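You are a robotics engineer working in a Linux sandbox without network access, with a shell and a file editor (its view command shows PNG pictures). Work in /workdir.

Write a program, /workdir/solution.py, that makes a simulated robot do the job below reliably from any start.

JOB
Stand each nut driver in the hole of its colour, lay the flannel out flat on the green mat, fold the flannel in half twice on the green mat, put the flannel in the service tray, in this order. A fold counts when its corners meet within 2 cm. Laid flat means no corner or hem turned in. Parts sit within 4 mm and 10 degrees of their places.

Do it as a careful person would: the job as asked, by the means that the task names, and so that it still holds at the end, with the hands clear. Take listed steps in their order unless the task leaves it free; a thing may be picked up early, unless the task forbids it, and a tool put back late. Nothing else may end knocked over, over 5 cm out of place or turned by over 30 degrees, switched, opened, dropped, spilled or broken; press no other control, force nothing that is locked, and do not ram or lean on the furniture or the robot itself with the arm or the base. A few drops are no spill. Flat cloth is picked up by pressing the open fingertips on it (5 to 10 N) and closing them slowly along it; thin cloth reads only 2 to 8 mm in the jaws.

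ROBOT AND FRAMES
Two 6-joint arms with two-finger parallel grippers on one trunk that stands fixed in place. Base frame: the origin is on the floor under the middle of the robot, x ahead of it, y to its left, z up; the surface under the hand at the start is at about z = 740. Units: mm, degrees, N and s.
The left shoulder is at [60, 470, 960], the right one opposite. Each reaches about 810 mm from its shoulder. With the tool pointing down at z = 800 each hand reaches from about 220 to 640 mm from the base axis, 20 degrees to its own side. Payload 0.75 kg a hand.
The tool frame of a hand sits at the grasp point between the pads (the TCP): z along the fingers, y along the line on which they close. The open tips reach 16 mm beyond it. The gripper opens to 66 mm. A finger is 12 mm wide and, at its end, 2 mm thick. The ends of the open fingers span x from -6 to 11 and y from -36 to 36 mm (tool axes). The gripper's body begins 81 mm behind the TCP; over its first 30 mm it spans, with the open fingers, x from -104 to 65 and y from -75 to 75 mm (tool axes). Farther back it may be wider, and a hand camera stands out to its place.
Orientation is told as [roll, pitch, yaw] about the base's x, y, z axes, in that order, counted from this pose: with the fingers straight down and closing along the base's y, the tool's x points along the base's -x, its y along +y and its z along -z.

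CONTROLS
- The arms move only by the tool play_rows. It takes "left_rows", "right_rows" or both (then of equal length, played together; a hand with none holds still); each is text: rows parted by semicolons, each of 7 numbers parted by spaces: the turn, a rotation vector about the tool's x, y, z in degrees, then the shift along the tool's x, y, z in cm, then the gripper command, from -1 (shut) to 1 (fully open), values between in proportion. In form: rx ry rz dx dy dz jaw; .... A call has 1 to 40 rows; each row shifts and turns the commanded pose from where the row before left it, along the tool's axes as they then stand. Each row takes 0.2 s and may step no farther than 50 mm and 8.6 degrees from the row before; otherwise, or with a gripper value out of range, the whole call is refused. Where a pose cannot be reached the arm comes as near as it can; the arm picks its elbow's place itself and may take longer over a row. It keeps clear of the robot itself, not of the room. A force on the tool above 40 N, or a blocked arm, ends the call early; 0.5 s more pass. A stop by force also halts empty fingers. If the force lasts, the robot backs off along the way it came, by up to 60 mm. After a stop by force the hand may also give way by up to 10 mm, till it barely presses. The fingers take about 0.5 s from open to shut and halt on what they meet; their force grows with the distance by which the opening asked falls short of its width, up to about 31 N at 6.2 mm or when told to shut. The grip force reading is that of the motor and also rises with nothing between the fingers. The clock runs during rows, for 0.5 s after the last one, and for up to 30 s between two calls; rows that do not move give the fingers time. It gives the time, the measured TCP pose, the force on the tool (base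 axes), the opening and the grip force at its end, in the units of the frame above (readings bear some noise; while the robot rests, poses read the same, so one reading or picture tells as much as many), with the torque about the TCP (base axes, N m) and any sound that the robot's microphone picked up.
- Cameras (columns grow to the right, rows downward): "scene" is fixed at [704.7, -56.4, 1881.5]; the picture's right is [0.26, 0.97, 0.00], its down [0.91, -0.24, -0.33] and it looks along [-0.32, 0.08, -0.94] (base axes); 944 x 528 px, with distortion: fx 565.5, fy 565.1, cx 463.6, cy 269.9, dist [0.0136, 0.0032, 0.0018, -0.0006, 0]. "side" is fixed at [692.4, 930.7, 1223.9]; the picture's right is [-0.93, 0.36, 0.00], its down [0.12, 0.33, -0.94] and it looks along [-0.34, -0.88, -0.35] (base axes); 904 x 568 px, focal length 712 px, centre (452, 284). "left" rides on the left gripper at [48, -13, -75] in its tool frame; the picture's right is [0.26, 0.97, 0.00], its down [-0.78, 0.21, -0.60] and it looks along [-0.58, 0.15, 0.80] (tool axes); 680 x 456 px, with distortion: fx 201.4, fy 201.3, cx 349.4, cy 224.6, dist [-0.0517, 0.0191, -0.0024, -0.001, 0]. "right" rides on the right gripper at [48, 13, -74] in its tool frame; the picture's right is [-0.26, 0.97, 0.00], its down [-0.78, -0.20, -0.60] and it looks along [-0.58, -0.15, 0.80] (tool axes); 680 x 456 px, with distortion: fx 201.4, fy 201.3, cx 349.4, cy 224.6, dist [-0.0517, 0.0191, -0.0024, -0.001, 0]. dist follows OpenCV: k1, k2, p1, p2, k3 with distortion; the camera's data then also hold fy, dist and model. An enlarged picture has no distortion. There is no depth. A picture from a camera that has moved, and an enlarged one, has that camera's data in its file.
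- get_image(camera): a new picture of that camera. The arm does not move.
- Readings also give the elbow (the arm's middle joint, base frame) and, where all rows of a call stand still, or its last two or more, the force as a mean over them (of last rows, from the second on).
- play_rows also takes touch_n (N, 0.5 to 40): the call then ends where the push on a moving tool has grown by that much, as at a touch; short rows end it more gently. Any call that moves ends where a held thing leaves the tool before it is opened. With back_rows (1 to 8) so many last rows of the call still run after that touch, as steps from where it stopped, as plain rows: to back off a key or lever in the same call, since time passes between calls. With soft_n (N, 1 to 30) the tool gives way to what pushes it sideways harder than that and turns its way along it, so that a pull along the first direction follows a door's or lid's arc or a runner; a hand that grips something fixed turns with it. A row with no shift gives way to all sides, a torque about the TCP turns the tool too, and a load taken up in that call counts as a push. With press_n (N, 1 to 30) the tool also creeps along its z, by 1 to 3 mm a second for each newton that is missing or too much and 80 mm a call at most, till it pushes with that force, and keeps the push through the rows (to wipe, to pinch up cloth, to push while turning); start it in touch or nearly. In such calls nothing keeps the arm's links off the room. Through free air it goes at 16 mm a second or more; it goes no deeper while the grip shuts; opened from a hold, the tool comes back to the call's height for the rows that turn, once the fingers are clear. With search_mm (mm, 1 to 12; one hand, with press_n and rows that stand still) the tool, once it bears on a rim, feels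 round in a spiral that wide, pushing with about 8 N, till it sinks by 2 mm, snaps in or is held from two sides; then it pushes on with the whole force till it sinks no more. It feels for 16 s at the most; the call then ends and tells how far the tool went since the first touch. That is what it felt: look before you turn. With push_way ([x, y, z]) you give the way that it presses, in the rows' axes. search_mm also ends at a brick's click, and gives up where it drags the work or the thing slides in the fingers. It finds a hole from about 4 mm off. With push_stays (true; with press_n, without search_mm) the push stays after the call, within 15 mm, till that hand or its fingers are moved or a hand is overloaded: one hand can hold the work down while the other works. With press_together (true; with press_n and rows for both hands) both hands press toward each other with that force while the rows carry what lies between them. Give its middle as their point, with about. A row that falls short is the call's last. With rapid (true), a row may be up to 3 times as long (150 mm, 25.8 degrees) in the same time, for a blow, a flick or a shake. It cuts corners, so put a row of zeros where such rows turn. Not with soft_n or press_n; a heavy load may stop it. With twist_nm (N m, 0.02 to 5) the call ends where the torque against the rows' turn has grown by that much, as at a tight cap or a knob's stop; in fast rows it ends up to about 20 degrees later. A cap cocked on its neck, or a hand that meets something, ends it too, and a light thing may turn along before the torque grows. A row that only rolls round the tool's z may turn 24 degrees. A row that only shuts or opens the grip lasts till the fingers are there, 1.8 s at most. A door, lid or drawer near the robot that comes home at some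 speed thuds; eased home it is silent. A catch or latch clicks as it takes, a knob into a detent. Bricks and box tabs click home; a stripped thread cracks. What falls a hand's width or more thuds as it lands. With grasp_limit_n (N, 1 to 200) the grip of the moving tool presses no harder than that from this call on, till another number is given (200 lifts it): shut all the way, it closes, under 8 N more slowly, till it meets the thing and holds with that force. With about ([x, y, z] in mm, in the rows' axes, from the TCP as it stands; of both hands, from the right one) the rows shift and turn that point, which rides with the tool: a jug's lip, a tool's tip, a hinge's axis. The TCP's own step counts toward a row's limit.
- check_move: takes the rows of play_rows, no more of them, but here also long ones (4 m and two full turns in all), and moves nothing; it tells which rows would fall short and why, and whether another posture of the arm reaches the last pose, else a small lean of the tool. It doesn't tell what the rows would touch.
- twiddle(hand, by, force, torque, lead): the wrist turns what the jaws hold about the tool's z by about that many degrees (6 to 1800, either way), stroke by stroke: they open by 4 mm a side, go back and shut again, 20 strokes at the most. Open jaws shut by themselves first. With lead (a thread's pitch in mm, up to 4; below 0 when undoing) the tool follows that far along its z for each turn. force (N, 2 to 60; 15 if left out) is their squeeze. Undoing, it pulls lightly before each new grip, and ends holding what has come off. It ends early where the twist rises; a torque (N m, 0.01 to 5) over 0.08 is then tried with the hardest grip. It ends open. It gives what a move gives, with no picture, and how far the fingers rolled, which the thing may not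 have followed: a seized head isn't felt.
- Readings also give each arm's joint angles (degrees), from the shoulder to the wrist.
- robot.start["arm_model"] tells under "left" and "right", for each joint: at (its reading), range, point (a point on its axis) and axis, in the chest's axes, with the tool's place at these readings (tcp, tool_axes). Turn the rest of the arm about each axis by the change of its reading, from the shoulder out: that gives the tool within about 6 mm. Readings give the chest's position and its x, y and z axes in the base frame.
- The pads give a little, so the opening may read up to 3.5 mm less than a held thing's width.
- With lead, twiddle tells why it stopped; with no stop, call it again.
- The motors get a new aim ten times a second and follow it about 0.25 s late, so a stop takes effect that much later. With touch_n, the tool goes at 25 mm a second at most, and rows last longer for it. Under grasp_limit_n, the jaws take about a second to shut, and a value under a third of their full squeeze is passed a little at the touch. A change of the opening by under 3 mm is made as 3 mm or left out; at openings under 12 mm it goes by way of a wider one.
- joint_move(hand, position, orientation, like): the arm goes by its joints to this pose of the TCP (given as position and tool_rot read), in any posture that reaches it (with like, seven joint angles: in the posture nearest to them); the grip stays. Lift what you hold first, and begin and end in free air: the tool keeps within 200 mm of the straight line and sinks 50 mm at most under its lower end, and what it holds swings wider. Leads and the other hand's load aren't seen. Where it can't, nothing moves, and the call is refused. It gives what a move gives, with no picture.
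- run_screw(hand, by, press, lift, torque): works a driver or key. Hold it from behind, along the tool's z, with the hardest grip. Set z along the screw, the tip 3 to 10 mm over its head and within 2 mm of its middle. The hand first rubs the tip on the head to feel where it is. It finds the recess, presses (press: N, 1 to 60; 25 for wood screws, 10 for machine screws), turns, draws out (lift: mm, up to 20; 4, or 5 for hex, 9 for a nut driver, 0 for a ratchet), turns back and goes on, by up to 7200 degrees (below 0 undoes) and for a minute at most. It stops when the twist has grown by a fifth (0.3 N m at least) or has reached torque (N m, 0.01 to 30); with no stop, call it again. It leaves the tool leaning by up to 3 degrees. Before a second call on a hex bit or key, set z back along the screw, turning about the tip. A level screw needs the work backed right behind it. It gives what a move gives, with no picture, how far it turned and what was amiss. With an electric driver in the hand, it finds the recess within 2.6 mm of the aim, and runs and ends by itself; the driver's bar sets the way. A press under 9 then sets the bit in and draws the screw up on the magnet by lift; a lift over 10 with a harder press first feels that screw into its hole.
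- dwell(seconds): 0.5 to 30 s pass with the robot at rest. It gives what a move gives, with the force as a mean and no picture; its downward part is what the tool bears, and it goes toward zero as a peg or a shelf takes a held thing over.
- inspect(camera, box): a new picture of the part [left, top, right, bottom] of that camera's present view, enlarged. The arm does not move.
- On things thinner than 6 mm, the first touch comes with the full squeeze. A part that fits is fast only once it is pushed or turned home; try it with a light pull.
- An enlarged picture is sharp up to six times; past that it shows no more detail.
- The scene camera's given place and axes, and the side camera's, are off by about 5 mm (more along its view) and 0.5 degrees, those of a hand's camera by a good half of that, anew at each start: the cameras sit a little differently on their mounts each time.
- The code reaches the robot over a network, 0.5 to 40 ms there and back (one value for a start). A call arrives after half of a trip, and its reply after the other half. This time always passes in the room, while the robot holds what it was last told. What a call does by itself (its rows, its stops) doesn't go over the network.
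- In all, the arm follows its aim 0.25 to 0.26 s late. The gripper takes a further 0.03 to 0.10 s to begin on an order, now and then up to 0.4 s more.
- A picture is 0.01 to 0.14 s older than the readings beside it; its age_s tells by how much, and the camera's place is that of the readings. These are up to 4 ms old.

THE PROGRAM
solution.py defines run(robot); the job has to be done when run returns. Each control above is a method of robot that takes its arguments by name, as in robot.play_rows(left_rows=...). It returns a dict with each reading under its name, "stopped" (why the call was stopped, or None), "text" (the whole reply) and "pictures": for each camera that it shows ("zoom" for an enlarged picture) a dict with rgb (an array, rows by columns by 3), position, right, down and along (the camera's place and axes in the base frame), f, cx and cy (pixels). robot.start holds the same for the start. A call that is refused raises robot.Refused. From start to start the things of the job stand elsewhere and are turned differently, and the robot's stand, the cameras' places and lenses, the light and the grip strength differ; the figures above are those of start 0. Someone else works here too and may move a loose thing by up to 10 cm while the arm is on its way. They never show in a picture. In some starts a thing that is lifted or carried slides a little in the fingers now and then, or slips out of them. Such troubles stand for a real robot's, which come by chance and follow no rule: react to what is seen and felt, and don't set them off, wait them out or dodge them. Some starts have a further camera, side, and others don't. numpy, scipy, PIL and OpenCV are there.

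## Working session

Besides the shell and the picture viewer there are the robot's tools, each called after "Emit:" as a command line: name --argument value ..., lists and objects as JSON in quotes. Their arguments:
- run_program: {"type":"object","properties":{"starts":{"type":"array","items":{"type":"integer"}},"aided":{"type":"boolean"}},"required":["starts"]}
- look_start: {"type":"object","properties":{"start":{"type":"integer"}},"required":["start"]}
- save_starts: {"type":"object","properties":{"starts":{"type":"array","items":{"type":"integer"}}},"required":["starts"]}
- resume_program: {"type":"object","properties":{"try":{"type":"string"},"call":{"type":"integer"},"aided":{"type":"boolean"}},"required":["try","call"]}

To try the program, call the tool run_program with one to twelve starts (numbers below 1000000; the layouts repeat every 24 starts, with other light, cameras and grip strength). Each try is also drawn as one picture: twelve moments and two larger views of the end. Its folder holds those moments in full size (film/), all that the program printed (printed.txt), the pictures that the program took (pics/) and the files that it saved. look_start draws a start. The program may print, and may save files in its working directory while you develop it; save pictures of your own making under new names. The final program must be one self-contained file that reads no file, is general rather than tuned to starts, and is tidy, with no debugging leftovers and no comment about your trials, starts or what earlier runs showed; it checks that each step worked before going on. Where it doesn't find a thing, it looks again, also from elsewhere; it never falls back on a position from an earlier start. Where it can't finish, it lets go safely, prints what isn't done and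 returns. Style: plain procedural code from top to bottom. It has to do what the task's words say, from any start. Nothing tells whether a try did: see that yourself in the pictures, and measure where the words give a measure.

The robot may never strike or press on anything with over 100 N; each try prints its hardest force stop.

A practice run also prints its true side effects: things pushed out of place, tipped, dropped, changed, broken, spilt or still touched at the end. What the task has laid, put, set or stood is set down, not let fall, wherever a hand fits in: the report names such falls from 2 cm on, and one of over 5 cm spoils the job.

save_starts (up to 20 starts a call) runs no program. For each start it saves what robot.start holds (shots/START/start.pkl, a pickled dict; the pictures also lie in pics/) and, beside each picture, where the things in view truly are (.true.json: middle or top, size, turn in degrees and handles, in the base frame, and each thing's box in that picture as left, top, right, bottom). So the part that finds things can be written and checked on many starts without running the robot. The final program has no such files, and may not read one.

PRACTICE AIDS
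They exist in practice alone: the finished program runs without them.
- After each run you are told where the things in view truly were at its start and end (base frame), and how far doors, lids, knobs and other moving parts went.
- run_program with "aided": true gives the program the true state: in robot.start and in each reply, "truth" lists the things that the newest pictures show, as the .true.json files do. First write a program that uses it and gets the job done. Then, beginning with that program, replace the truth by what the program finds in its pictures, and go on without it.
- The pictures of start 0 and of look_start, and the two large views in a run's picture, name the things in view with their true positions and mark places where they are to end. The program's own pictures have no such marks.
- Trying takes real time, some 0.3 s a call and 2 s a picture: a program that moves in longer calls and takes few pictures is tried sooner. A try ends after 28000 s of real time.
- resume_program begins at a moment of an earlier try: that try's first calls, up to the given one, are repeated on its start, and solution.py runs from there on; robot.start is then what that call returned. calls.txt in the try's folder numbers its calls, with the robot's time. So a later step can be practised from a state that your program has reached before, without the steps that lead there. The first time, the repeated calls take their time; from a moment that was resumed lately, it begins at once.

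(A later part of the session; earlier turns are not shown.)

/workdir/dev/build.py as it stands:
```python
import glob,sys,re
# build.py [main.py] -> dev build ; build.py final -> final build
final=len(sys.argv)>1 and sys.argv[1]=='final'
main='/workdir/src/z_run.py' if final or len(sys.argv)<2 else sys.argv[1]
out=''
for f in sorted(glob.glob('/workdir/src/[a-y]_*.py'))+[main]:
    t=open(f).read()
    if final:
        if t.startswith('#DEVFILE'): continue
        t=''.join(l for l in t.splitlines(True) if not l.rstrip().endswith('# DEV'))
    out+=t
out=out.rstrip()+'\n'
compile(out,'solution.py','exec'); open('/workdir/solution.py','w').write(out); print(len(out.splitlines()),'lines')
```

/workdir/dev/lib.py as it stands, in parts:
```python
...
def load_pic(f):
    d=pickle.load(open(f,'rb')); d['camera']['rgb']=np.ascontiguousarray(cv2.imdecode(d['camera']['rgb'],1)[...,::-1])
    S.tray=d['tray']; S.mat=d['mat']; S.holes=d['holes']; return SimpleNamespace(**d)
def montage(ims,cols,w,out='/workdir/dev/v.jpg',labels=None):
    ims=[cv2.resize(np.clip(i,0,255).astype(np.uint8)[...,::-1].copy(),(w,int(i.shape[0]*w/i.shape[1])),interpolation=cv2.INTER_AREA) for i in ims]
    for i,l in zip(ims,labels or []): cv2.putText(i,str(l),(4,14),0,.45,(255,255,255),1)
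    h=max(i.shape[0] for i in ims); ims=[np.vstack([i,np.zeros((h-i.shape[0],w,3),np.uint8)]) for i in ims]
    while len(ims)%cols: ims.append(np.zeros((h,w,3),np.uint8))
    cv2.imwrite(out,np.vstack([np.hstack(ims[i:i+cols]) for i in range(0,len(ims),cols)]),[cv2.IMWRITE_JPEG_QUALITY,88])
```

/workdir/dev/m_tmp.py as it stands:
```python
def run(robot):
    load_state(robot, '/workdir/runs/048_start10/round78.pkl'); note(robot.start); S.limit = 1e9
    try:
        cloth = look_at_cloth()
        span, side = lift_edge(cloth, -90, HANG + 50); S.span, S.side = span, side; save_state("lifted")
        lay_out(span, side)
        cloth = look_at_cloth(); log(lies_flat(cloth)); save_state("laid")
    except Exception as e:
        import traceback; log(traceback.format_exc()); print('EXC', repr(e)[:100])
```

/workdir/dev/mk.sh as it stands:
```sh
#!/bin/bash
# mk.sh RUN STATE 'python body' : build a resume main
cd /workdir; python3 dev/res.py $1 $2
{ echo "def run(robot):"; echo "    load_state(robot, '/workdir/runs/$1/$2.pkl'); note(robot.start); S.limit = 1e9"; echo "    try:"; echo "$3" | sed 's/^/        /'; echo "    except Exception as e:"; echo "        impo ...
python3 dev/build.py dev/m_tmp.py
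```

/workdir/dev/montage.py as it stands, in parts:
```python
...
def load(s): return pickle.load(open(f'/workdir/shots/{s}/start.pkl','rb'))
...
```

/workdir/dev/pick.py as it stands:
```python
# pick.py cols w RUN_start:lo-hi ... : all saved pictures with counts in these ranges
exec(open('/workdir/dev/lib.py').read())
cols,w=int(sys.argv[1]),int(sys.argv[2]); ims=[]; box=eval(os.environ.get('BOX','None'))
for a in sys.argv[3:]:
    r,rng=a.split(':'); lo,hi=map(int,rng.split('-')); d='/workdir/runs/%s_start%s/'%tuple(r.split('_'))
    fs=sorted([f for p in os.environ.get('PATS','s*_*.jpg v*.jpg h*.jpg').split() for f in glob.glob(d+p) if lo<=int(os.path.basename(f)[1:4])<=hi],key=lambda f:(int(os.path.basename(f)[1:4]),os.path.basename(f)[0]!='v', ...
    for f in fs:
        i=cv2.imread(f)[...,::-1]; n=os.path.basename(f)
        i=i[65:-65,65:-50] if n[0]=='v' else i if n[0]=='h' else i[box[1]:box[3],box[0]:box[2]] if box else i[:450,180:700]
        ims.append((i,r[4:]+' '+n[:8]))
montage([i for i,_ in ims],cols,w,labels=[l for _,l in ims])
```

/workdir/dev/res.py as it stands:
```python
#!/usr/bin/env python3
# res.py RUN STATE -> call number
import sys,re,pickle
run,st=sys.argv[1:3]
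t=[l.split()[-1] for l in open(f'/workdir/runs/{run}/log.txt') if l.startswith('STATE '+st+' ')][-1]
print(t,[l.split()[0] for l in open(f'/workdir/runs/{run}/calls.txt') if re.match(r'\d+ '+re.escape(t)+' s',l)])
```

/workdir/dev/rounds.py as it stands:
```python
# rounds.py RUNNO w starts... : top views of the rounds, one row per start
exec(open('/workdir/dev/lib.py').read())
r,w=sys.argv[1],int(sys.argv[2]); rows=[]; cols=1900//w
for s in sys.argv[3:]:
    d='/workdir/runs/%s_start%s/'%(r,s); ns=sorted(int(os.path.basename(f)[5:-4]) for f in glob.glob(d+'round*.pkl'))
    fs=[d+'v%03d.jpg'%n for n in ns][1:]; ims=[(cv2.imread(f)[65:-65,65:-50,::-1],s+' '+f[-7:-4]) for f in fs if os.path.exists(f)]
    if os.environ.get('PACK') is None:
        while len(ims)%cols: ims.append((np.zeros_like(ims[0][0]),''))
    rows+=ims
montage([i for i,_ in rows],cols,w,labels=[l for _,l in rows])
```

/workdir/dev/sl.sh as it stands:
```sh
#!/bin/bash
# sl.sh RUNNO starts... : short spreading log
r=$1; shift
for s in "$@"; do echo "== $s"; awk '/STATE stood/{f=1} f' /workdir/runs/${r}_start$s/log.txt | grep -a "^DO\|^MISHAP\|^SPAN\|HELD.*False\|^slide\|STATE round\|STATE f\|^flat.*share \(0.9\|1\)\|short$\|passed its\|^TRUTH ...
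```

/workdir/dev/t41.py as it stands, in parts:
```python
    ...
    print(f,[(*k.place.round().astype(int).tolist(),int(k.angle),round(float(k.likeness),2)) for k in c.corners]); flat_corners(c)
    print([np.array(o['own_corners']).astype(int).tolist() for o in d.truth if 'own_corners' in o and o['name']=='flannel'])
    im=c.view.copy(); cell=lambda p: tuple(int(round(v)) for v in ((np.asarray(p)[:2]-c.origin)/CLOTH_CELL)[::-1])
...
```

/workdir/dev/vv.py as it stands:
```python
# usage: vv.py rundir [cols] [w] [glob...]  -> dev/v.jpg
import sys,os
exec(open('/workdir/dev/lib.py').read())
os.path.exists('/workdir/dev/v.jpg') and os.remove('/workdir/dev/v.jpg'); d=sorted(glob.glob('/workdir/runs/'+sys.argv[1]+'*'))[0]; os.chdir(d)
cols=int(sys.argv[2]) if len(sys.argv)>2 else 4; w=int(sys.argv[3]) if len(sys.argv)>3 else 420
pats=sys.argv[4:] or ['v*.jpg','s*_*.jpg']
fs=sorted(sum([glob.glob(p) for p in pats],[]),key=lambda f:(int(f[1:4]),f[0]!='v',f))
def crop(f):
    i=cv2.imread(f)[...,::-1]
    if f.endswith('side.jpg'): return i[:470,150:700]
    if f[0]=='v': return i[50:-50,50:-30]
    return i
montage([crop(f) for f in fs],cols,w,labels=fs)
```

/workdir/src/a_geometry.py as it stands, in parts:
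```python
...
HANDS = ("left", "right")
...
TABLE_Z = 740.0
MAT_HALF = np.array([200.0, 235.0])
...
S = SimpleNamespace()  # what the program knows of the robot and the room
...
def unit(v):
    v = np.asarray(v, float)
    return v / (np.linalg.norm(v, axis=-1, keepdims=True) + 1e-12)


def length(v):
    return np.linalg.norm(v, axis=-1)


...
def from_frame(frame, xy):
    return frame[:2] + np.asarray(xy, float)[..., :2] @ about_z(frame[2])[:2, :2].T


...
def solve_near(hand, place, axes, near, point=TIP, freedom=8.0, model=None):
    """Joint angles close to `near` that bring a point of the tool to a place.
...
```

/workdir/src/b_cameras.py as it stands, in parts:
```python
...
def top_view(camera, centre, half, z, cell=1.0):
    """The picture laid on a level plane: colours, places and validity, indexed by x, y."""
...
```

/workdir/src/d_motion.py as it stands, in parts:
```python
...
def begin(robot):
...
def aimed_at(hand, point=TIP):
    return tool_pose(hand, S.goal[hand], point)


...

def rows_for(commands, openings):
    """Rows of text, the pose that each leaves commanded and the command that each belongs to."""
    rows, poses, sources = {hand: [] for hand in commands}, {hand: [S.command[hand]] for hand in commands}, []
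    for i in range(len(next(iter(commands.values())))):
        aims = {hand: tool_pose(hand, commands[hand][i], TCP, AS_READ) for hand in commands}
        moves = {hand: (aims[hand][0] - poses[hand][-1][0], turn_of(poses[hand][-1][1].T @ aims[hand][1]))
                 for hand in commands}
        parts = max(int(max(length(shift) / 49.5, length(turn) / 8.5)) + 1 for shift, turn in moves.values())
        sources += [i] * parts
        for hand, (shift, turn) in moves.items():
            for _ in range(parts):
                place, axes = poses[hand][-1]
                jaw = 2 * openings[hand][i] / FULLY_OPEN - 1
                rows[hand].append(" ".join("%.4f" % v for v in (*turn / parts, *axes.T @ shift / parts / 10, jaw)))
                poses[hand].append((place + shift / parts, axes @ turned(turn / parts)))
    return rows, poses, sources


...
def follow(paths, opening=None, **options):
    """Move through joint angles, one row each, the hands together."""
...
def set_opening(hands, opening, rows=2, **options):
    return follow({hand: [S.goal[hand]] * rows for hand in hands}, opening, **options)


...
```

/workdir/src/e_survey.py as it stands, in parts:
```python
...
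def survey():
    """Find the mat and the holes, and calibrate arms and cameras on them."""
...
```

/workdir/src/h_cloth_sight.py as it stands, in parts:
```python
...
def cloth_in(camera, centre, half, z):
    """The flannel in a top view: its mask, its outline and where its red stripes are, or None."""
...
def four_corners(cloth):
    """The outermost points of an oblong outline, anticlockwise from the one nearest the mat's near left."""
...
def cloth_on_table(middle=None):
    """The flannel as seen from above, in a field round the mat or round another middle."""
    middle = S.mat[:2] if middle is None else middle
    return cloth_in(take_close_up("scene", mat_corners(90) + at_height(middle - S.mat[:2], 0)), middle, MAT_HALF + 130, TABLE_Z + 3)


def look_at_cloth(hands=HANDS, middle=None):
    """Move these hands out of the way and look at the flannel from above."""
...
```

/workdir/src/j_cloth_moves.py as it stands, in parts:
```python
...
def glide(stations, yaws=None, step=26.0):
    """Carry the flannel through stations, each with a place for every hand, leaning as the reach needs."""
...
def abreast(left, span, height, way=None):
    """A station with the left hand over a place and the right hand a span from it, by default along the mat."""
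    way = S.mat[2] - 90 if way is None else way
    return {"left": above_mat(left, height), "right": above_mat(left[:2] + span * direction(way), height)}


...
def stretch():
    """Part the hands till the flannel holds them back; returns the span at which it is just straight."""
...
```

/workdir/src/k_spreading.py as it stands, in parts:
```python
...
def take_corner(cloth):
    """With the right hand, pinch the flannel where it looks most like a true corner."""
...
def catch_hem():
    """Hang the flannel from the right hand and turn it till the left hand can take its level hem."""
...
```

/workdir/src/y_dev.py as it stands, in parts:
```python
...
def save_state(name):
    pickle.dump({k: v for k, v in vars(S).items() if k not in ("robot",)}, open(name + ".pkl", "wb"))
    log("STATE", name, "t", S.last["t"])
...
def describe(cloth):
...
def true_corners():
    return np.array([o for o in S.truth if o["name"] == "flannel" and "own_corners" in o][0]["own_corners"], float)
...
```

View /workdir/dev/v.jpg

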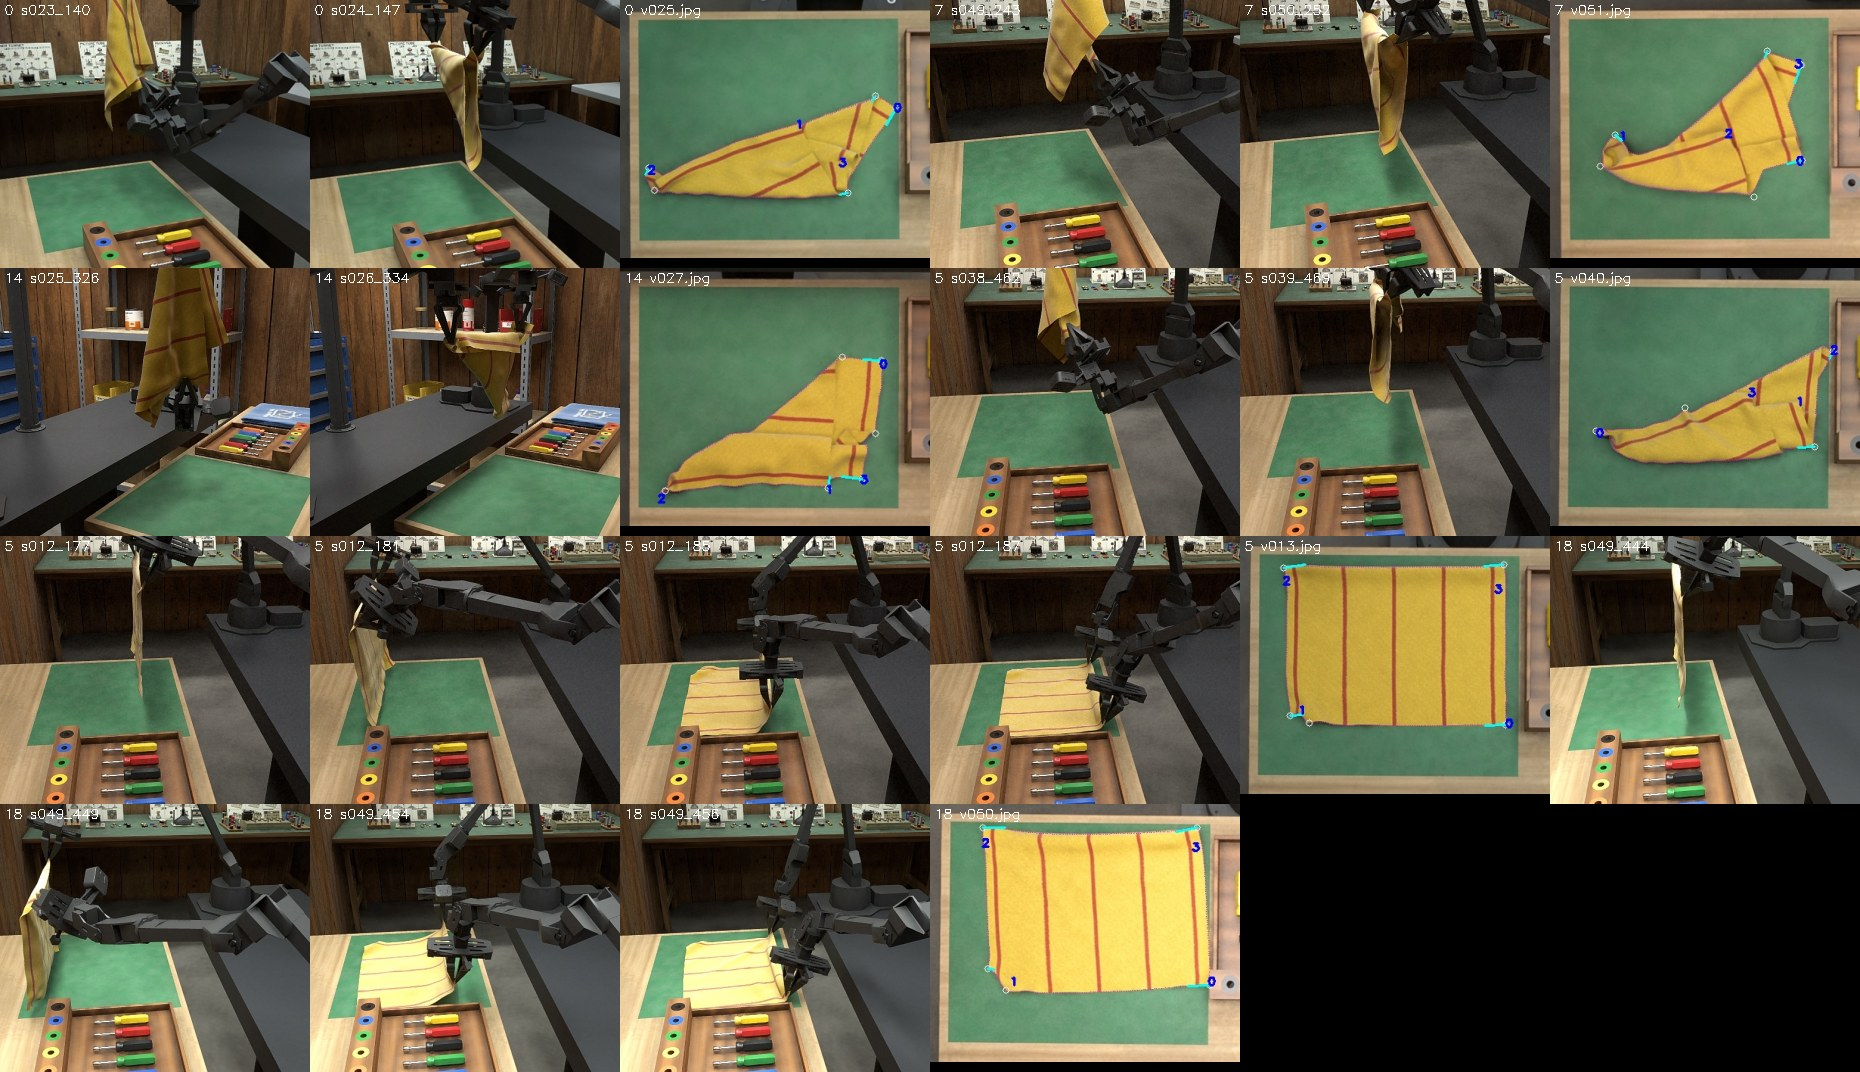

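```bash
cd /workdir; cat > dev/t43.py <<'E'
exec(open('/workdir/dev/lib.py').read())
def log(*a): pass
ims=[];L=[]
for f in sys.argv[1:]:
    g=glob.glob('/workdir/runs/'+f+'*.pkl')[0]; d=load_pic(g); c=cloth_in(d.camera,S.mat[:2],MAT_HALF+130,TABLE_Z+3); k=four_corners(c)
    t=np.array([o['own_corners'] for o in d.truth if 'own_corners' in o and o['name']=='flannel'][0])
    for i in (1,0):
        v,pl,_=top_view(d.camera,k[i]+[25,-20 if i==0 else 20],np.array([55.,55.]),TABLE_Z+3,0.6); j=np.argmin(length(t[:,:2]-k[i]))
        v=v.copy(); p=((t[j,:2]-pl[0,0])/0.6)[::-1].astype(int); cv2.circle(v,tuple(p.tolist()),3,(0,0,255),1)
        ims.append(v); L.append('%s z%d'%(f[4:].replace('start',''),t[j,2]))
montage(ims,10,185,labels=L)
E
python3 dev/t43.py 049_start5/c0{13,17,25,29} 049_start18/c050 048_start0/c043 048_start14/c0{63,71} 048_start3/c052 048_start2/c092
python3 - <<'E'
import pickle,glob,numpy as np
last=None
for f in sorted(glob.glob('/workdir/runs/049_start10/c*.pkl')):
    d=pickle.load(open(f,'rb')); t=[o for o in d['truth'] or [] if o['name']=='service tray' and 'centre' in o]
    if t and t[0]['centre']!=last: last=t[0]['centre']; print(f[-16:],d['t'],last)
E
grep -a -A1 "fell short" runs/049_start20/log.txt runs/049_start14/log.txt | grep -a "TEXT" | sed 's/.*start\([0-9]*\).*TEXT/\1/; s/left joints.*//; s/right joints.*//; s/out of reach, approached as far as the arm can://' | cut -c1-150
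```

```text
/c002_scenez.pkl 80.3 [463.0, 32.0, 769.0]
/c017_scenez.pkl 203.8 [475.0, 35.0, 769.0]
/c023_scenez.pkl 273.4 [475.0, 36.0, 769.0]
20 left hand  row 7 (row 7: the arm would meet the robot's body; short by 10.0 mm and 2.0 degrees) 
20 left hand  row 7 (row 7: the arm would meet the robot's body; short by 6.0 mm and 1.0 degrees) 
20 right hand  row 1 (row 1: the arm would meet the robot's body; short by 6.0 mm and 0.0 degrees) 
20 right hand  row 1 (row 1: the arm would meet the robot's body; short by 10.0 mm and 1.0 degrees) 
20 right hand  row 1 (row 1: the arm would meet the robot's body; short by 29.0 mm and 2.0 degrees) 
14 right hand  row 1 (row 1: the arm would meet the robot's body; short by 0.0 mm and 0.0 degrees) 
14 right hand  row 1 (row 1: the arm would meet the robot's body; short by 0.0 mm and 0.0 degrees) 
14 right hand  row 1 (row 1: the arm would meet the robot's body; short by 0.0 mm and 0.0 degrees) 
14 right hand  row 1 (row 1: the arm would meet the robot's body; short by 0.0 mm and 0.0 degrees) 
14 right hand  row 1 (row 1: the arm would meet the robot's body; short by 0.0 mm and 0.0 degrees) 
14 right hand  row 1 (row 1: the arm would meet the robot's body; short by 0.0 mm and 0.0 degrees) 
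14 right hand  row 1 (row 1: the arm would meet the robot's body; short by 0.0 mm and 0.0 degrees) 
14 right hand  row 1 (row 1: the arm would meet the robot's body; short by 0.0 mm and 0.0 degrees) 
14 left hand  row 10 (row 10: the arm can't take that pose from this posture; short by 7.0 mm and 7.0 degrees) 
14 right hand  row 17 (row 17: the arm can't take that pose from this posture; short by 3.0 mm and 0.0 degrees) 
14 right hand  row 3 (row 3: the arm can't take that pose from this posture; short by 5.0 mm and 0.0 degrees) 
14 left hand  row 11 (row 11: the arm can't take that pose from this posture; short by 27.0 mm and 6.0 degrees) 
```

View /workdir/dev/v.jpg

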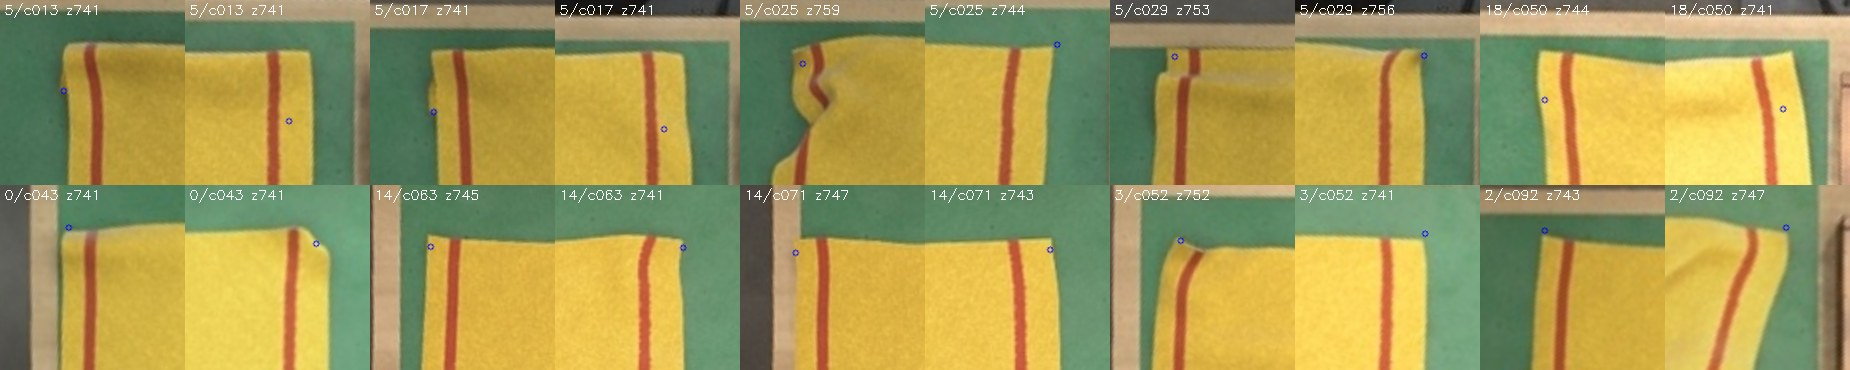

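```bash
cd /workdir
python3 - <<'E'
p='src/d_motion.py'; s=open(p).read()
s=s.replace('def rows_for(commands, openings):','def rows_for(commands, openings, pace):').replace('int(max(length(shift) / 49.5, length(turn) / 8.5)) + 1','int(max(length(shift) / 49.5, length(turn) / 8.5) / pace) + 1').replace('rows_for(commands, openings)\n','rows_for(commands, openings, 3 if "rapid" in options else 1)\n')
open(p,'w').write(s)
E
cat > dev/m7.py <<'E'
def run(robot):
    begin(robot); survey(); S.standing = set(S.holes); save_state("stood")
    try:
        take_corner(look_at_cloth())
        if not catch_hem(): return print("no hem")
        end = abreast(from_frame(S.mat, [-100, 161]), 290, 390)
        halfway = {hand: (aimed_at(hand)[0] + end[hand]) / 2 for hand in HANDS}
        halfway["right"] += 60 * unit(halfway["right"] - halfway["left"])
        glide([halfway, end]); span = stretch() - 6; S.span = span; save_state("hung")
        x0 = max(280 - S.mat[0], -175); st = lambda x, h: abreast(from_frame(S.mat, [x0 + x, 190 + span - 382]), span, h)
        def free():
            S.last = S.robot.get_image(camera="scene"); S.truth = S.last["truth"]; c = true_corners(); c = c[S.free] if hasattr(S, "free") else c
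            return c
        for name, course, opts in (("steep", [(0, 335), (9, 318), (18, 301), (27, 285), (36, 268), (45, 251), (55, 235)], {}),
                                   ("45", [(34, 316), (68, 282), (102, 248), (136, 214)], {}),
                                   ("r70", [(70, 295), (140, 240), (175, 190)], {"rapid": True}),
                                   ("r100", [(100, 290), (190, 230), (215, 180)], {"rapid": True})):
            glide([st(60, 390)]); glide([st(0, 390), st(0, 350)]); set_opening(HANDS, 0.0, 8)
            if name == "steep":
                keep_last = S.last; c = free(); S.free = np.argsort(c[:, 2])[:2]; S.free = S.free[np.argsort(-c[S.free, 1])]
            l = S.last; log("HANG", (free() - [S.mat[0] + x0, 0, 740])[:, [0, 2]].ravel().astype(int)); S.last = l if "left_width" in l else keep_last
            paths = {hand: [] for hand in HANDS}
            for x, h in course:
                for hand in HANDS: paths[hand].append(solve_near(hand, st(x, h)[hand], aimed_at(hand)[1], (paths[hand] or [S.goal[hand]])[-1]))
            log("stop", follow(paths, **opts))
            glide([st(235, 110)], step=18); l = S.last; a = free(); S.last = l; describe(cloth_on_table())
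            glide([st(310, 110)], step=18); l = S.last; b = free(); S.last = l
            log("LAID", name, (a[:, 0] - S.mat[0] - x0).astype(int), "length", (S.mat[0] + x0 + 310 - b[:, 0]).astype(int))
        glide([st(100, 420)]); set_opening(HANDS, 0.0, 10)
        paths = {hand: [solve_near(hand, st(x, 420)[hand], aimed_at(hand)[1], S.goal[hand]) for x in (145, 190)] for hand in HANDS}
        t0 = S.last["t"]; follow(paths)
        for _ in range(12):
            c = free(); log("SWING %.2f" % (S.last["t"] - t0), (c[:, 0] - S.mat[0] - x0 - 190).astype(int)); time.sleep(0.08)
    except Exception as e:
        import traceback; log(traceback.format_exc()); print("EXC", repr(e)[:100])
E
python3 dev/build.py dev/m7.py; grep -n "def take_picture" -A14 src/b_cameras.py
```

```text
2252 lines
91:def take_picture(name):
92-    picture = S.robot.get_image(camera=name)["pictures"][name]
93-    record(name, corrected(name, picture, S.reading.get(name)))  # DEV
94-    return corrected(name, picture, S.reading.get(name))
95-
96-
97-def take_close_up(name, points):
98-    """An enlarged picture that holds these points, as far as the camera sees them."""
99-    camera = camera_at(name, S.reading.get(name))
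100-    size = np.array(camera["rgb"].shape[1::-1], float)
101-    pixels = np.clip(project(camera, points), 0, size)
102-    low, high = pixels.min(0), pixels.max(0)
103-    half = np.maximum((high - low) / 2, size / 14)
104-    middle = np.clip((low + high) / 2, half, size - half)
105-    box = [int(round(v)) for v in np.r_[middle - half, middle + half]]
```

Emit:
run_program --starts '[3,4,15,13,19,1]' --aided true

```text
start 3: the program ran to its end; ended at 174 s after 118 calls; force stops 0; side effects: flannel is still touched; picture: runs/050_start3/film.png
truly, at the start (base frame, mm): service tray middle [463.0, 332.0, 769.0], turned -90.0 degrees; red nut driver middle [444.0, 263.0, 756.0], turned -90.0 degrees; orange nut driver middle [443.0, 447.0, 756.0], turned -90.0 degrees; yellow nut driver middle [443.0, 217.0, 756.0], turned -90.0 degrees; green nut driver middle [443.0, 355.0, 756.0], turned -90.0 degrees; blue nut driver middle [444.0, 401.0, 756.0], turned -90.0 degrees; black nut driver middle [443.0, 309.0, 756.0], turned -90.0 degrees; flannel middle [478.0, -79.0, 763.0], its own corners [[552.0, -91.0, 741.0], [474.0, -187.0, 743.0], [370.0, -134.0, 741.0], [547.0, 18.0, 741.0]], 20% lying open; green mat top [490.0, -78.0, 740.0], turned -90.0 degrees; service tray top [442.0, 332.0, 746.0], turned -90.0 degrees
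truly, at the end (base frame, mm): service tray middle [463.0, 332.0, 769.0], turned -90.0 degrees; red nut driver middle [444.0, 263.0, 756.0], turned -90.0 degrees; orange nut driver middle [443.0, 447.0, 756.0], turned -90.0 degrees; yellow nut driver middle [443.0, 217.0, 756.0], turned -90.0 degrees; green nut driver middle [443.0, 355.0, 756.0], turned -90.0 degrees; blue nut driver middle [444.0, 401.0, 756.0], turned -90.0 degrees; black nut driver middle [443.0, 309.0, 756.0], turned -90.0 degrees; flannel middle [454.0, -135.0, 1039.0], its own corners [[497.0, 62.0, 1171.0], [458.0, -246.0, 1147.0], [509.0, -288.0, 897.0], [450.0, 50.0, 890.0]], 17% lying open; green mat top [490.0, -78.0, 740.0], turned -90.0 degrees; service tray top [442.0, 332.0, 746.0], turned -90.0 degrees
EXC KeyError('t')

start 4: the program ran to its end; ended at 201 s after 137 calls; force stops 0; side effects: flannel is still touched; picture: runs/050_start4/film.png
truly, at the start (base frame, mm): service tray middle [463.0, 332.0, 769.0], turned -90.0 degrees; red nut driver middle [444.0, 263.0, 756.0], turned -90.0 degrees; orange nut driver middle [443.0, 447.0, 756.0], turned -90.0 degrees; yellow nut driver middle [443.0, 217.0, 756.0], turned -90.0 degrees; green nut driver middle [443.0, 355.0, 756.0], turned -90.0 degrees; blue nut driver middle [444.0, 401.0, 756.0], turned -90.0 degrees; black nut driver middle [443.0, 309.0, 756.0], turned -90.0 degrees; flannel middle [479.0, -73.0, 763.0], its own corners [[553.0, -80.0, 750.0], [492.0, -187.0, 745.0], [387.0, -140.0, 741.0], [514.0, -8.0, 741.0]], 17% lying open; green mat top [490.0, -78.0, 740.0], turned -90.0 degrees; service tray top [442.0, 332.0, 746.0], turned -90.0 degrees
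truly, at the end (base frame, mm): service tray middle [463.0, 332.0, 769.0], turned -90.0 degrees; red nut driver middle [444.0, 263.0, 756.0], turned -90.0 degrees; orange nut driver middle [443.0, 447.0, 756.0], turned -90.0 degrees; yellow nut driver middle [443.0, 217.0, 756.0], turned -90.0 degrees; green nut driver middle [443.0, 355.0, 756.0], turned -90.0 degrees; blue nut driver middle [444.0, 401.0, 756.0], turned -90.0 degrees; black nut driver middle [443.0, 309.0, 756.0], turned -90.0 degrees; flannel middle [469.0, -126.0, 1038.0], its own corners [[472.0, -256.0, 1141.0], [414.0, 27.0, 1148.0], [515.0, 84.0, 914.0], [458.0, -301.0, 875.0]], 17% lying open; green mat top [490.0, -78.0, 740.0], turned -90.0 degrees; service tray top [442.0, 332.0, 746.0], turned -90.0 degrees
EXC KeyError('t')

start 15: the program ran to its end; ended at 156 s after 110 calls; force stops 0; side effects: flannel is still touched; picture: runs/050_start15/film.png
truly, at the start (base frame, mm): service tray middle [463.0, 332.0, 769.0], turned -90.0 degrees; red nut driver middle [444.0, 263.0, 756.0], turned -90.0 degrees; orange nut driver middle [443.0, 447.0, 756.0], turned -90.0 degrees; yellow nut driver middle [443.0, 217.0, 756.0], turned -90.0 degrees; green nut driver middle [443.0, 355.0, 756.0], turned -90.0 degrees; blue nut driver middle [444.0, 401.0, 756.0], turned -90.0 degrees; black nut driver middle [443.0, 309.0, 756.0], turned -90.0 degrees; flannel middle [463.0, -105.0, 760.0], its own corners [[539.0, -109.0, 748.0], [472.0, -215.0, 744.0], [378.0, -186.0, 741.0], [507.0, -16.0, 741.0]], 18% lying open; green mat top [490.0, -78.0, 740.0], turned -90.0 degrees; service tray top [442.0, 332.0, 746.0], turned -90.0 degrees
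truly, at the end (base frame, mm): service tray middle [463.0, 332.0, 769.0], turned -90.0 degrees; red nut driver middle [444.0, 263.0, 756.0], turned -90.0 degrees; orange nut driver middle [443.0, 447.0, 756.0], turned -90.0 degrees; yellow nut driver middle [443.0, 217.0, 756.0], turned -90.0 degrees; green nut driver middle [443.0, 355.0, 756.0], turned -90.0 degrees; blue nut driver middle [444.0, 401.0, 756.0], turned -90.0 degrees; black nut driver middle [443.0, 309.0, 756.0], turned -90.0 degrees; flannel middle [439.0, -122.0, 1247.0], its own corners [[442.0, -165.0, 1150.0], [443.0, -122.0, 1369.0], [357.0, -137.0, 1178.0], [431.0, -160.0, 1041.0]], 11% lying open; green mat top [490.0, -78.0, 740.0], turned -90.0 degrees; service tray top [442.0, 332.0, 746.0], turned -90.0 degrees
no hem

start 13: the program ran to its end; ended at 153 s after 109 calls; force stops 0; side effects: flannel is still touched; picture: runs/050_start13/film.png
truly, at the start (base frame, mm): service tray middle [413.0, 282.0, 769.0], turned -90.0 degrees; red nut driver middle [394.0, 213.0, 756.0], turned -90.0 degrees; orange nut driver middle [393.0, 397.0, 756.0], turned -90.0 degrees; yellow nut driver middle [393.0, 167.0, 756.0], turned -90.0 degrees; green nut driver middle [393.0, 305.0, 756.0], turned -90.0 degrees; blue nut driver middle [394.0, 351.0, 756.0], turned -90.0 degrees; black nut driver middle [393.0, 259.0, 756.0], turned -90.0 degrees; flannel middle [381.0, -86.0, 763.0], its own corners [[461.0, -87.0, 746.0], [399.0, -189.0, 742.0], [301.0, -181.0, 741.0], [421.0, 21.0, 743.0]], 19% lying open; green mat top [440.0, -128.0, 740.0], turned -90.0 degrees; service tray top [392.0, 282.0, 746.0], turned -90.0 degrees; folded blue work t-shirt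 middle [464.0, 621.0, 769.0], turned -89.0 degrees
truly, at the end (base frame, mm): service tray middle [413.0, 282.0, 769.0], turned -90.0 degrees; red nut driver middle [394.0, 213.0, 756.0], turned -90.0 degrees; orange nut driver middle [393.0, 397.0, 756.0], turned -90.0 degrees; yellow nut driver middle [393.0, 167.0, 756.0], turned -90.0 degrees; green nut driver middle [393.0, 305.0, 756.0], turned -90.0 degrees; blue nut driver middle [394.0, 351.0, 756.0], turned -90.0 degrees; black nut driver middle [393.0, 259.0, 756.0], turned -90.0 degrees; flannel middle [391.0, -171.0, 1204.0], its own corners [[469.0, -186.0, 1130.0], [389.0, -148.0, 1370.0], [391.0, -104.0, 1135.0], [342.0, -136.0, 974.0]], 12% lying open; green mat top [440.0, -128.0, 740.0], turned -90.0 degrees; service tray top [392.0, 282.0, 746.0], turned -90.0 degrees
no hem

start 19: the program ran to its end; ended at 171 s after 116 calls; force stops 0; side effects: flannel is still touched; picture: runs/050_start19/film.png
truly, at the start (base frame, mm): service tray middle [413.0, 282.0, 769.0], turned -90.0 degrees; red nut driver middle [393.0, 213.0, 756.0], turned -90.0 degrees; orange nut driver middle [393.0, 397.0, 756.0], turned -90.0 degrees; yellow nut driver middle [393.0, 167.0, 756.0], turned -90.0 degrees; green nut driver middle [393.0, 305.0, 756.0], turned -90.0 degrees; blue nut driver middle [394.0, 351.0, 756.0], turned -90.0 degrees; black nut driver middle [393.0, 259.0, 756.0], turned -90.0 degrees; flannel middle [419.0, -127.0, 763.0], its own corners [[491.0, -135.0, 743.0], [406.0, -247.0, 742.0], [320.0, -148.0, 741.0], [493.0, -36.0, 741.0]], 18% lying open; green mat top [440.0, -128.0, 740.0], turned -90.0 degrees; service tray top [392.0, 282.0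, 746.0], turned -90.0 degrees
truly, at the end (base frame, mm): service tray middle [413.0, 282.0, 769.0], turned -90.0 degrees; red nut driver middle [393.0, 213.0, 756.0], turned -90.0 degrees; orange nut driver middle [393.0, 397.0, 756.0], turned -90.0 degrees; yellow nut driver middle [393.0, 167.0, 756.0], turned -90.0 degrees; green nut driver middle [393.0, 305.0, 756.0], turned -90.0 degrees; blue nut driver middle [394.0, 351.0, 756.0], turned -90.0 degrees; black nut driver middle [393.0, 259.0, 756.0], turned -90.0 degrees; flannel middle [465.0, -176.0, 1049.0], its own corners [[504.0, 10.0, 1186.0], [474.0, -307.0, 1139.0], [531.0, -355.0, 907.0], [469.0, 17.0, 903.0]], 14% lying open; green mat top [440.0, -128.0, 740.0], turned -90.0 degrees; service tray top [392.0, 282.0, 746.0], turned -90.0 degrees
EXC KeyError('t')

start 1: the program ran to its end; ended at 220 s after 150 calls; force stops 0; side effects: flannel is still touched; picture: runs/050_start1/film.png
truly, at the start (base frame, mm): service tray middle [463.0, 232.0, 769.0], turned -90.0 degrees; red nut driver middle [444.0, 163.0, 756.0], turned -90.0 degrees; orange nut driver middle [443.0, 347.0, 756.0], turned -90.0 degrees; yellow nut driver middle [443.0, 117.0, 756.0], turned -90.0 degrees; green nut driver middle [443.0, 255.0, 756.0], turned -90.0 degrees; blue nut driver middle [444.0, 301.0, 756.0], turned -90.0 degrees; black nut driver middle [443.0, 209.0, 756.0], turned -90.0 degrees; flannel middle [410.0, -200.0, 761.0], its own corners [[486.0, -192.0, 750.0], [431.0, -313.0, 745.0], [331.0, -288.0, 741.0], [440.0, -108.0, 741.0]], 19% lying open; green mat top [490.0, -178.0, 740.0], turned -90.0 degrees; service tray top [442.0, 232.0, 746.0], turned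 -90.0 degrees
truly, at the end (base frame, mm): service tray middle [463.0, 232.0, 769.0], turned -90.0 degrees; red nut driver middle [444.0, 163.0, 756.0], turned -90.0 degrees; orange nut driver middle [443.0, 347.0, 756.0], turned -90.0 degrees; yellow nut driver middle [443.0, 117.0, 756.0], turned -90.0 degrees; green nut driver middle [443.0, 255.0, 756.0], turned -90.0 degrees; blue nut driver middle [444.0, 301.0, 756.0], turned -90.0 degrees; black nut driver middle [443.0, 209.0, 756.0], turned -90.0 degrees; flannel middle [521.0, -173.0, 1048.0], its own corners [[549.0, 47.0, 951.0], [545.0, -332.0, 865.0], [492.0, -378.0, 1152.0], [536.0, -5.0, 1112.0]], 16% lying open; green mat top [490.0, -178.0, 740.0], turned -90.0 degrees; service tray top [442.0, 232.0, 746.0], turned -90.0 degrees
EXC KeyError('t')
```

```bash
cd /workdir; for s in 3 4 15 13 19 1; do echo "== $s"; grep -a "^HANG\|^LAID\|^stop [^N]\|^SPAN\|Error" runs/050_start$s/log.txt | cut -c1-100 | tr '\n' ';'; echo; grep -a "^SWING" runs/050_start$s/log.txt | cut -c7- | tr '\n' ' '; echo; done
```

```text
== 3
SPAN 318.16485769134357;HANG [-26 103  38  85];LAID steep [63 97] length [182 134];HANG [ -2 100  46  85];LAID 45 [ 81 125] length [238 143];HANG [-12  97  47  86];LAID r70 [89 94] length [226 205];HANG [-15  96  43  88];LAID r100 [119 118] length [190 191];KeyError: 't';

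== 4
SPAN 304.9406447831247;HANG [ 23 108 -34  68];LAID steep [81 -1] length [206 239];HANG [ 53 112 -47  70];LAID 45 [145  17] length [164 240];HANG [ 56 112 -34  70];LAID r70 [114  31] length [207 243];HANG [ 46 110 -44  71];LAID r100 [122  64] length [188 239];KeyError: 't';

== 15


== 13


== 19
SPAN 319.2032782815102;HANG [-24 103  38  86];LAID steep [63 84] length [245 171];HANG [-15 101  34  86];LAID 45 [ 71 111] length [239 159];HANG [-11 101  27  87];LAID r70 [ 75 102] length [240 153];HANG [-14  99  33  87];LAID r100 [ 90 131] length [225 161];KeyError: 't';

== 1
SPAN 355.46533070974255;HANG [-61 151   1  58];LAID steep [82 20] length [201 215];HANG [-35 151   2  58];LAID 45 [117  47] length [192 222];HANG [-30 149   2  58];LAID r70 [121  52] length [190 221];HANG [  9 151   3  59];LAID r100 [181  92] length [130 219];KeyError: 't';
```

```bash
cd /workdir; cat >> src/y_dev.py <<'E'
def truth_now():
    S.truth = S.robot.get_image(camera="scene")["truth"]; return true_corners()
def lay_test(variants):
    span = S.span; x0 = max(230 - S.mat[0], -200); st = lambda x, h: abreast(from_frame(S.mat, [x0 + x, 190 + span - 382]), span, h)
    c = truth_now(); free = np.argsort(c[:, 2])[:2]; free = free[np.argsort(-c[free, 1])]
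    for name, course, opts in variants:
        glide([st(100, 370)]); glide([st(0, 340), st(*course[0])]); set_opening(HANDS, 0.0, 8)
        hang = (truth_now()[free] - [S.mat[0] + x0, 0, 740])[:, [0, 2]].ravel().astype(int)
        paths = {hand: [] for hand in HANDS}
        for x, h in course[1:]:
            for hand in HANDS: paths[hand].append(solve_near(hand, st(x, h)[hand], aimed_at(hand)[1], (paths[hand] or [S.goal[hand]])[-1]))
        stop = follow(paths, **opts)
        glide([st(290, 110)], step=18); a = truth_now()[free]; describe(cloth_on_table())
        log("LAID", name, stop or "", hang, "->", (a[:, 0] - S.mat[0] - x0).astype(int))
    return st, free
E
dev/mk.sh 050_start19 hung 'R = {"rapid": True}
st, free = lay_test([("slow26", [(x, 300 - x / 2) for x in range(0, 201, 16)], {}), ("brisk26", [(x, 300 - x / 2) for x in range(0, 201, 40)], {}), ("r70", [(0, 295), (70, 260), (140, 225), (200, 195)], R), ("back", [(30, 300), (0, 300), (70, 265), (140, 230), (200, 195)], R), ("level", [(0, 300), (40, 260), (80, 235), (120, 225), (160, 220), (200, 215)], {})])
glide([st(100, 420)]); set_opening(HANDS, 0.0, 14); rest = truth_now()[free, 0] + 90
follow({hand: [solve_near(hand, st(x, 420)[hand], aimed_at(hand)[1], S.goal[hand]) for x in (145, 190)] for hand in HANDS})
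for _ in range(14):
    log("SWING", (truth_now()[free, 0] - rest).astype(int)); time.sleep(0.05)
t = S.last["t"]; set_opening(HANDS, 0.0, 1); log("SWING time", S.last["t"] - t)'
```

```text
116.6 ['70', '71']
2244 lines
```

Emit:
resume_program --try "runs/050_start19" --call 71 --aided true

```text
start 19: the program ran to its end; ended at 180 s after 60 calls; force stops 0; side effects: flannel is still touched; picture: runs/051_start19/film.png
truly, at the start (base frame, mm): service tray middle [413.0, 282.0, 769.0], turned -90.0 degrees; red nut driver middle [393.0, 213.0, 756.0], turned -90.0 degrees; orange nut driver middle [393.0, 397.0, 756.0], turned -90.0 degrees; yellow nut driver middle [393.0, 167.0, 756.0], turned -90.0 degrees; green nut driver middle [393.0, 305.0, 756.0], turned -90.0 degrees; blue nut driver middle [394.0, 351.0, 756.0], turned -90.0 degrees; black nut driver middle [393.0, 259.0, 756.0], turned -90.0 degrees; flannel middle [419.0, -127.0, 763.0], its own corners [[491.0, -135.0, 743.0], [406.0, -247.0, 742.0], [320.0, -148.0, 741.0], [493.0, -36.0, 741.0]], 18% lying open; green mat top [440.0, -128.0, 740.0], turned -90.0 degrees; service tray top [392.0, 282.0, 746.0], turned -90.0 degrees
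truly, at the end (base frame, mm): service tray middle [413.0, 282.0, 769.0], turned -90.0 degrees; red nut driver middle [393.0, 213.0, 756.0], turned -90.0 degrees; orange nut driver middle [393.0, 397.0, 756.0], turned -90.0 degrees; yellow nut driver middle [393.0, 167.0, 756.0], turned -90.0 degrees; green nut driver middle [393.0, 305.0, 756.0], turned -90.0 degrees; blue nut driver middle [394.0, 351.0, 756.0], turned -90.0 degrees; black nut driver middle [393.0, 259.0, 756.0], turned -90.0 degrees; flannel middle [422.0, -177.0, 1044.0], its own corners [[474.0, 5.0, 1182.0], [436.0, -310.0, 1131.0], [466.0, -365.0, 895.0], [406.0, 17.0, 902.0]], 16% lying open; green mat top [440.0, -128.0, 740.0], turned -90.0 degrees; service tray top [392.0, 282.0, 746.0], turned -90.0 degrees
```

```bash
cd /workdir; cat dev/res.py; r=$(ls runs | tail -1); grep -a "^LAID\|Error" runs/$r/log.txt; grep -a "^SWING" runs/$r/log.txt | cut -c7- | tr '\n' ' '; tail -n 18 runs/$r/calls.txt | cut -c1-60 | awk '{printf "%s | ", $0}'; python3 dev/res.py 050_start3 hung;  set -f; python3 dev/vv.py $r 5 360 'v*.jpg'
```

```text
#!/usr/bin/env python3
# res.py RUN STATE -> call number
import sys,re,pickle
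run,st=sys.argv[1:3]
t=[l.split()[-1] for l in open(f'/workdir/runs/{run}/log.txt') if l.startswith('STATE '+st+' ')][-1]
print(t,[l.split()[0] for l in open(f'/workdir/runs/{run}/calls.txt') if re.match(r'\d+ '+re.escape(t)+' s',l)])
LAID slow26  [-15  59  39  37] -> [ 86 108]
LAID brisk26  [-19  56  30  37] -> [84 97]
LAID r70  [-21  53  34  33] -> [84 96]
LAID back  [ 9 55 60 35] -> [83 86]
LAID level  [-11  58  26  38] -> [103  97]
[43  9] [34 -2] [ 16 -10] [ -5 -17] [-23 -21] [-34 -18] [-37 -10] [-33  -3] [-22   3] [-7  8] [ 7 12] [18 12] [28 10] [35  7] time 1.799999999999983 114 176.9 s play_rows | 115 176.9 s get_image | 116 178.3 s play_rows | 117 178.3 s get_image | 118 178.4 s get_image | 119 178.5 s get_image | 120 178.5 s get_image | 121 178.6 s get_image | 122 178.7 s get_image | 123 178.8 s get_image | 124 178.8 s get_image | 125 178.9 s get_image | 126 179.0 s get_image | 127 179.1 s get_image | 128 179.1 s get_image | 129 179.2 s get_image | 130 179.3 s get_image | 131 180.1 s play_rows | 118.0 ['72', '73']
```

View /workdir/dev/v.jpg

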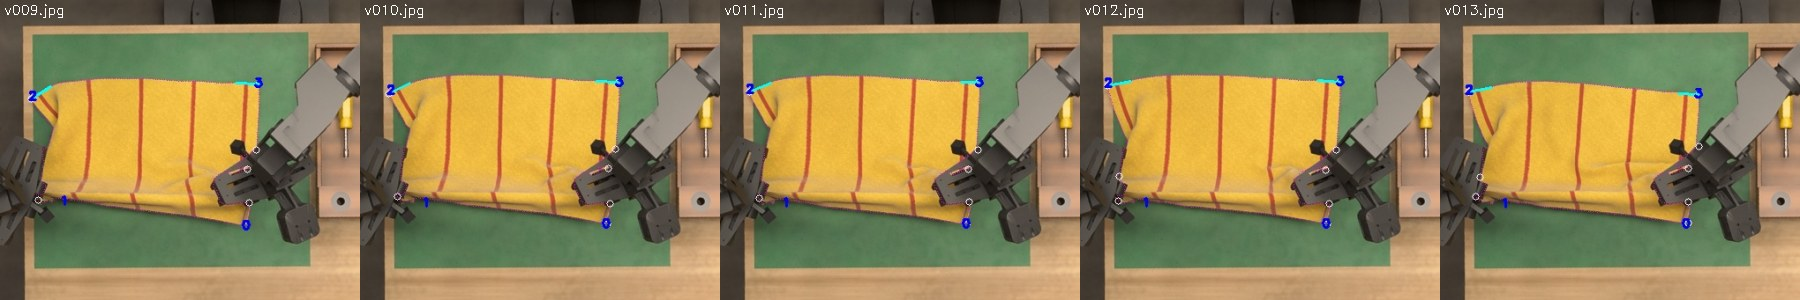

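```bash
cd /workdir; dev/mk.sh 050_start19 stood 'out = []
for hand, y in (("left", 30), ("right", -400)):
    travel(hand, postures(hand, np.array([380, y, 900.]), tool_axes(-90 if hand == "left" else 60))[0])
    for yaw, lean, tilt, z in [(90, 0, 0, 740), (90, 0, 10, 740), (90, 0, 20, 752), (90, 0, 30, 752), (90, 0, -15, 740), (90, 20, 0, 740), (90, 20, 20, 752), (70, 0, 5, 740), (110, 0, 5, 740), (45, 0, 0, 740), (0, 0, 0, 740), (0, 20, 0, 740), (90, 0, 0, 770), (90, 0, 0, 800), (90, 0, 0, 830), (90, 0, 0, 860)]:
        axes = tipped(tool_axes(-yaw if hand == "left" else yaw, lean), 0, tilt); p0, a0 = S.command[hand]
        p1 = np.array([350, y, z]) - axes @ TIP
        rows = "%f %f %f %f %f %f 0.3; 0 0 0 %f %f %f 0.3" % (*turn_of(a0.T @ axes), *a0.T @ (p1 - p0) / 10, *axes.T @ [-20, 0, 0])
        t = S.robot.check_move(**{hand + "_rows": rows})["text"]; m = re.findall(r"row (\d+): ([^;]*); short by ([\d.]+)", t)
        if m:
            x = 150 + float(m[-1][2]); pts = np.array([x, y, z]) - axes @ TIP + GRIPPER_CORNERS @ axes.T; k = np.argmin(pts[:, 0])
            log("CHK", hand, yaw, lean, tilt, z, "tip x", x, "corner", k, pts[k], m[-1][0], m[-1][1][-12:])
        else: log("CHK", hand, yaw, lean, tilt, z, t[:150])
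    park([hand], mat_corners())'
```

```text
61.9 ['39']
2250 lines
```

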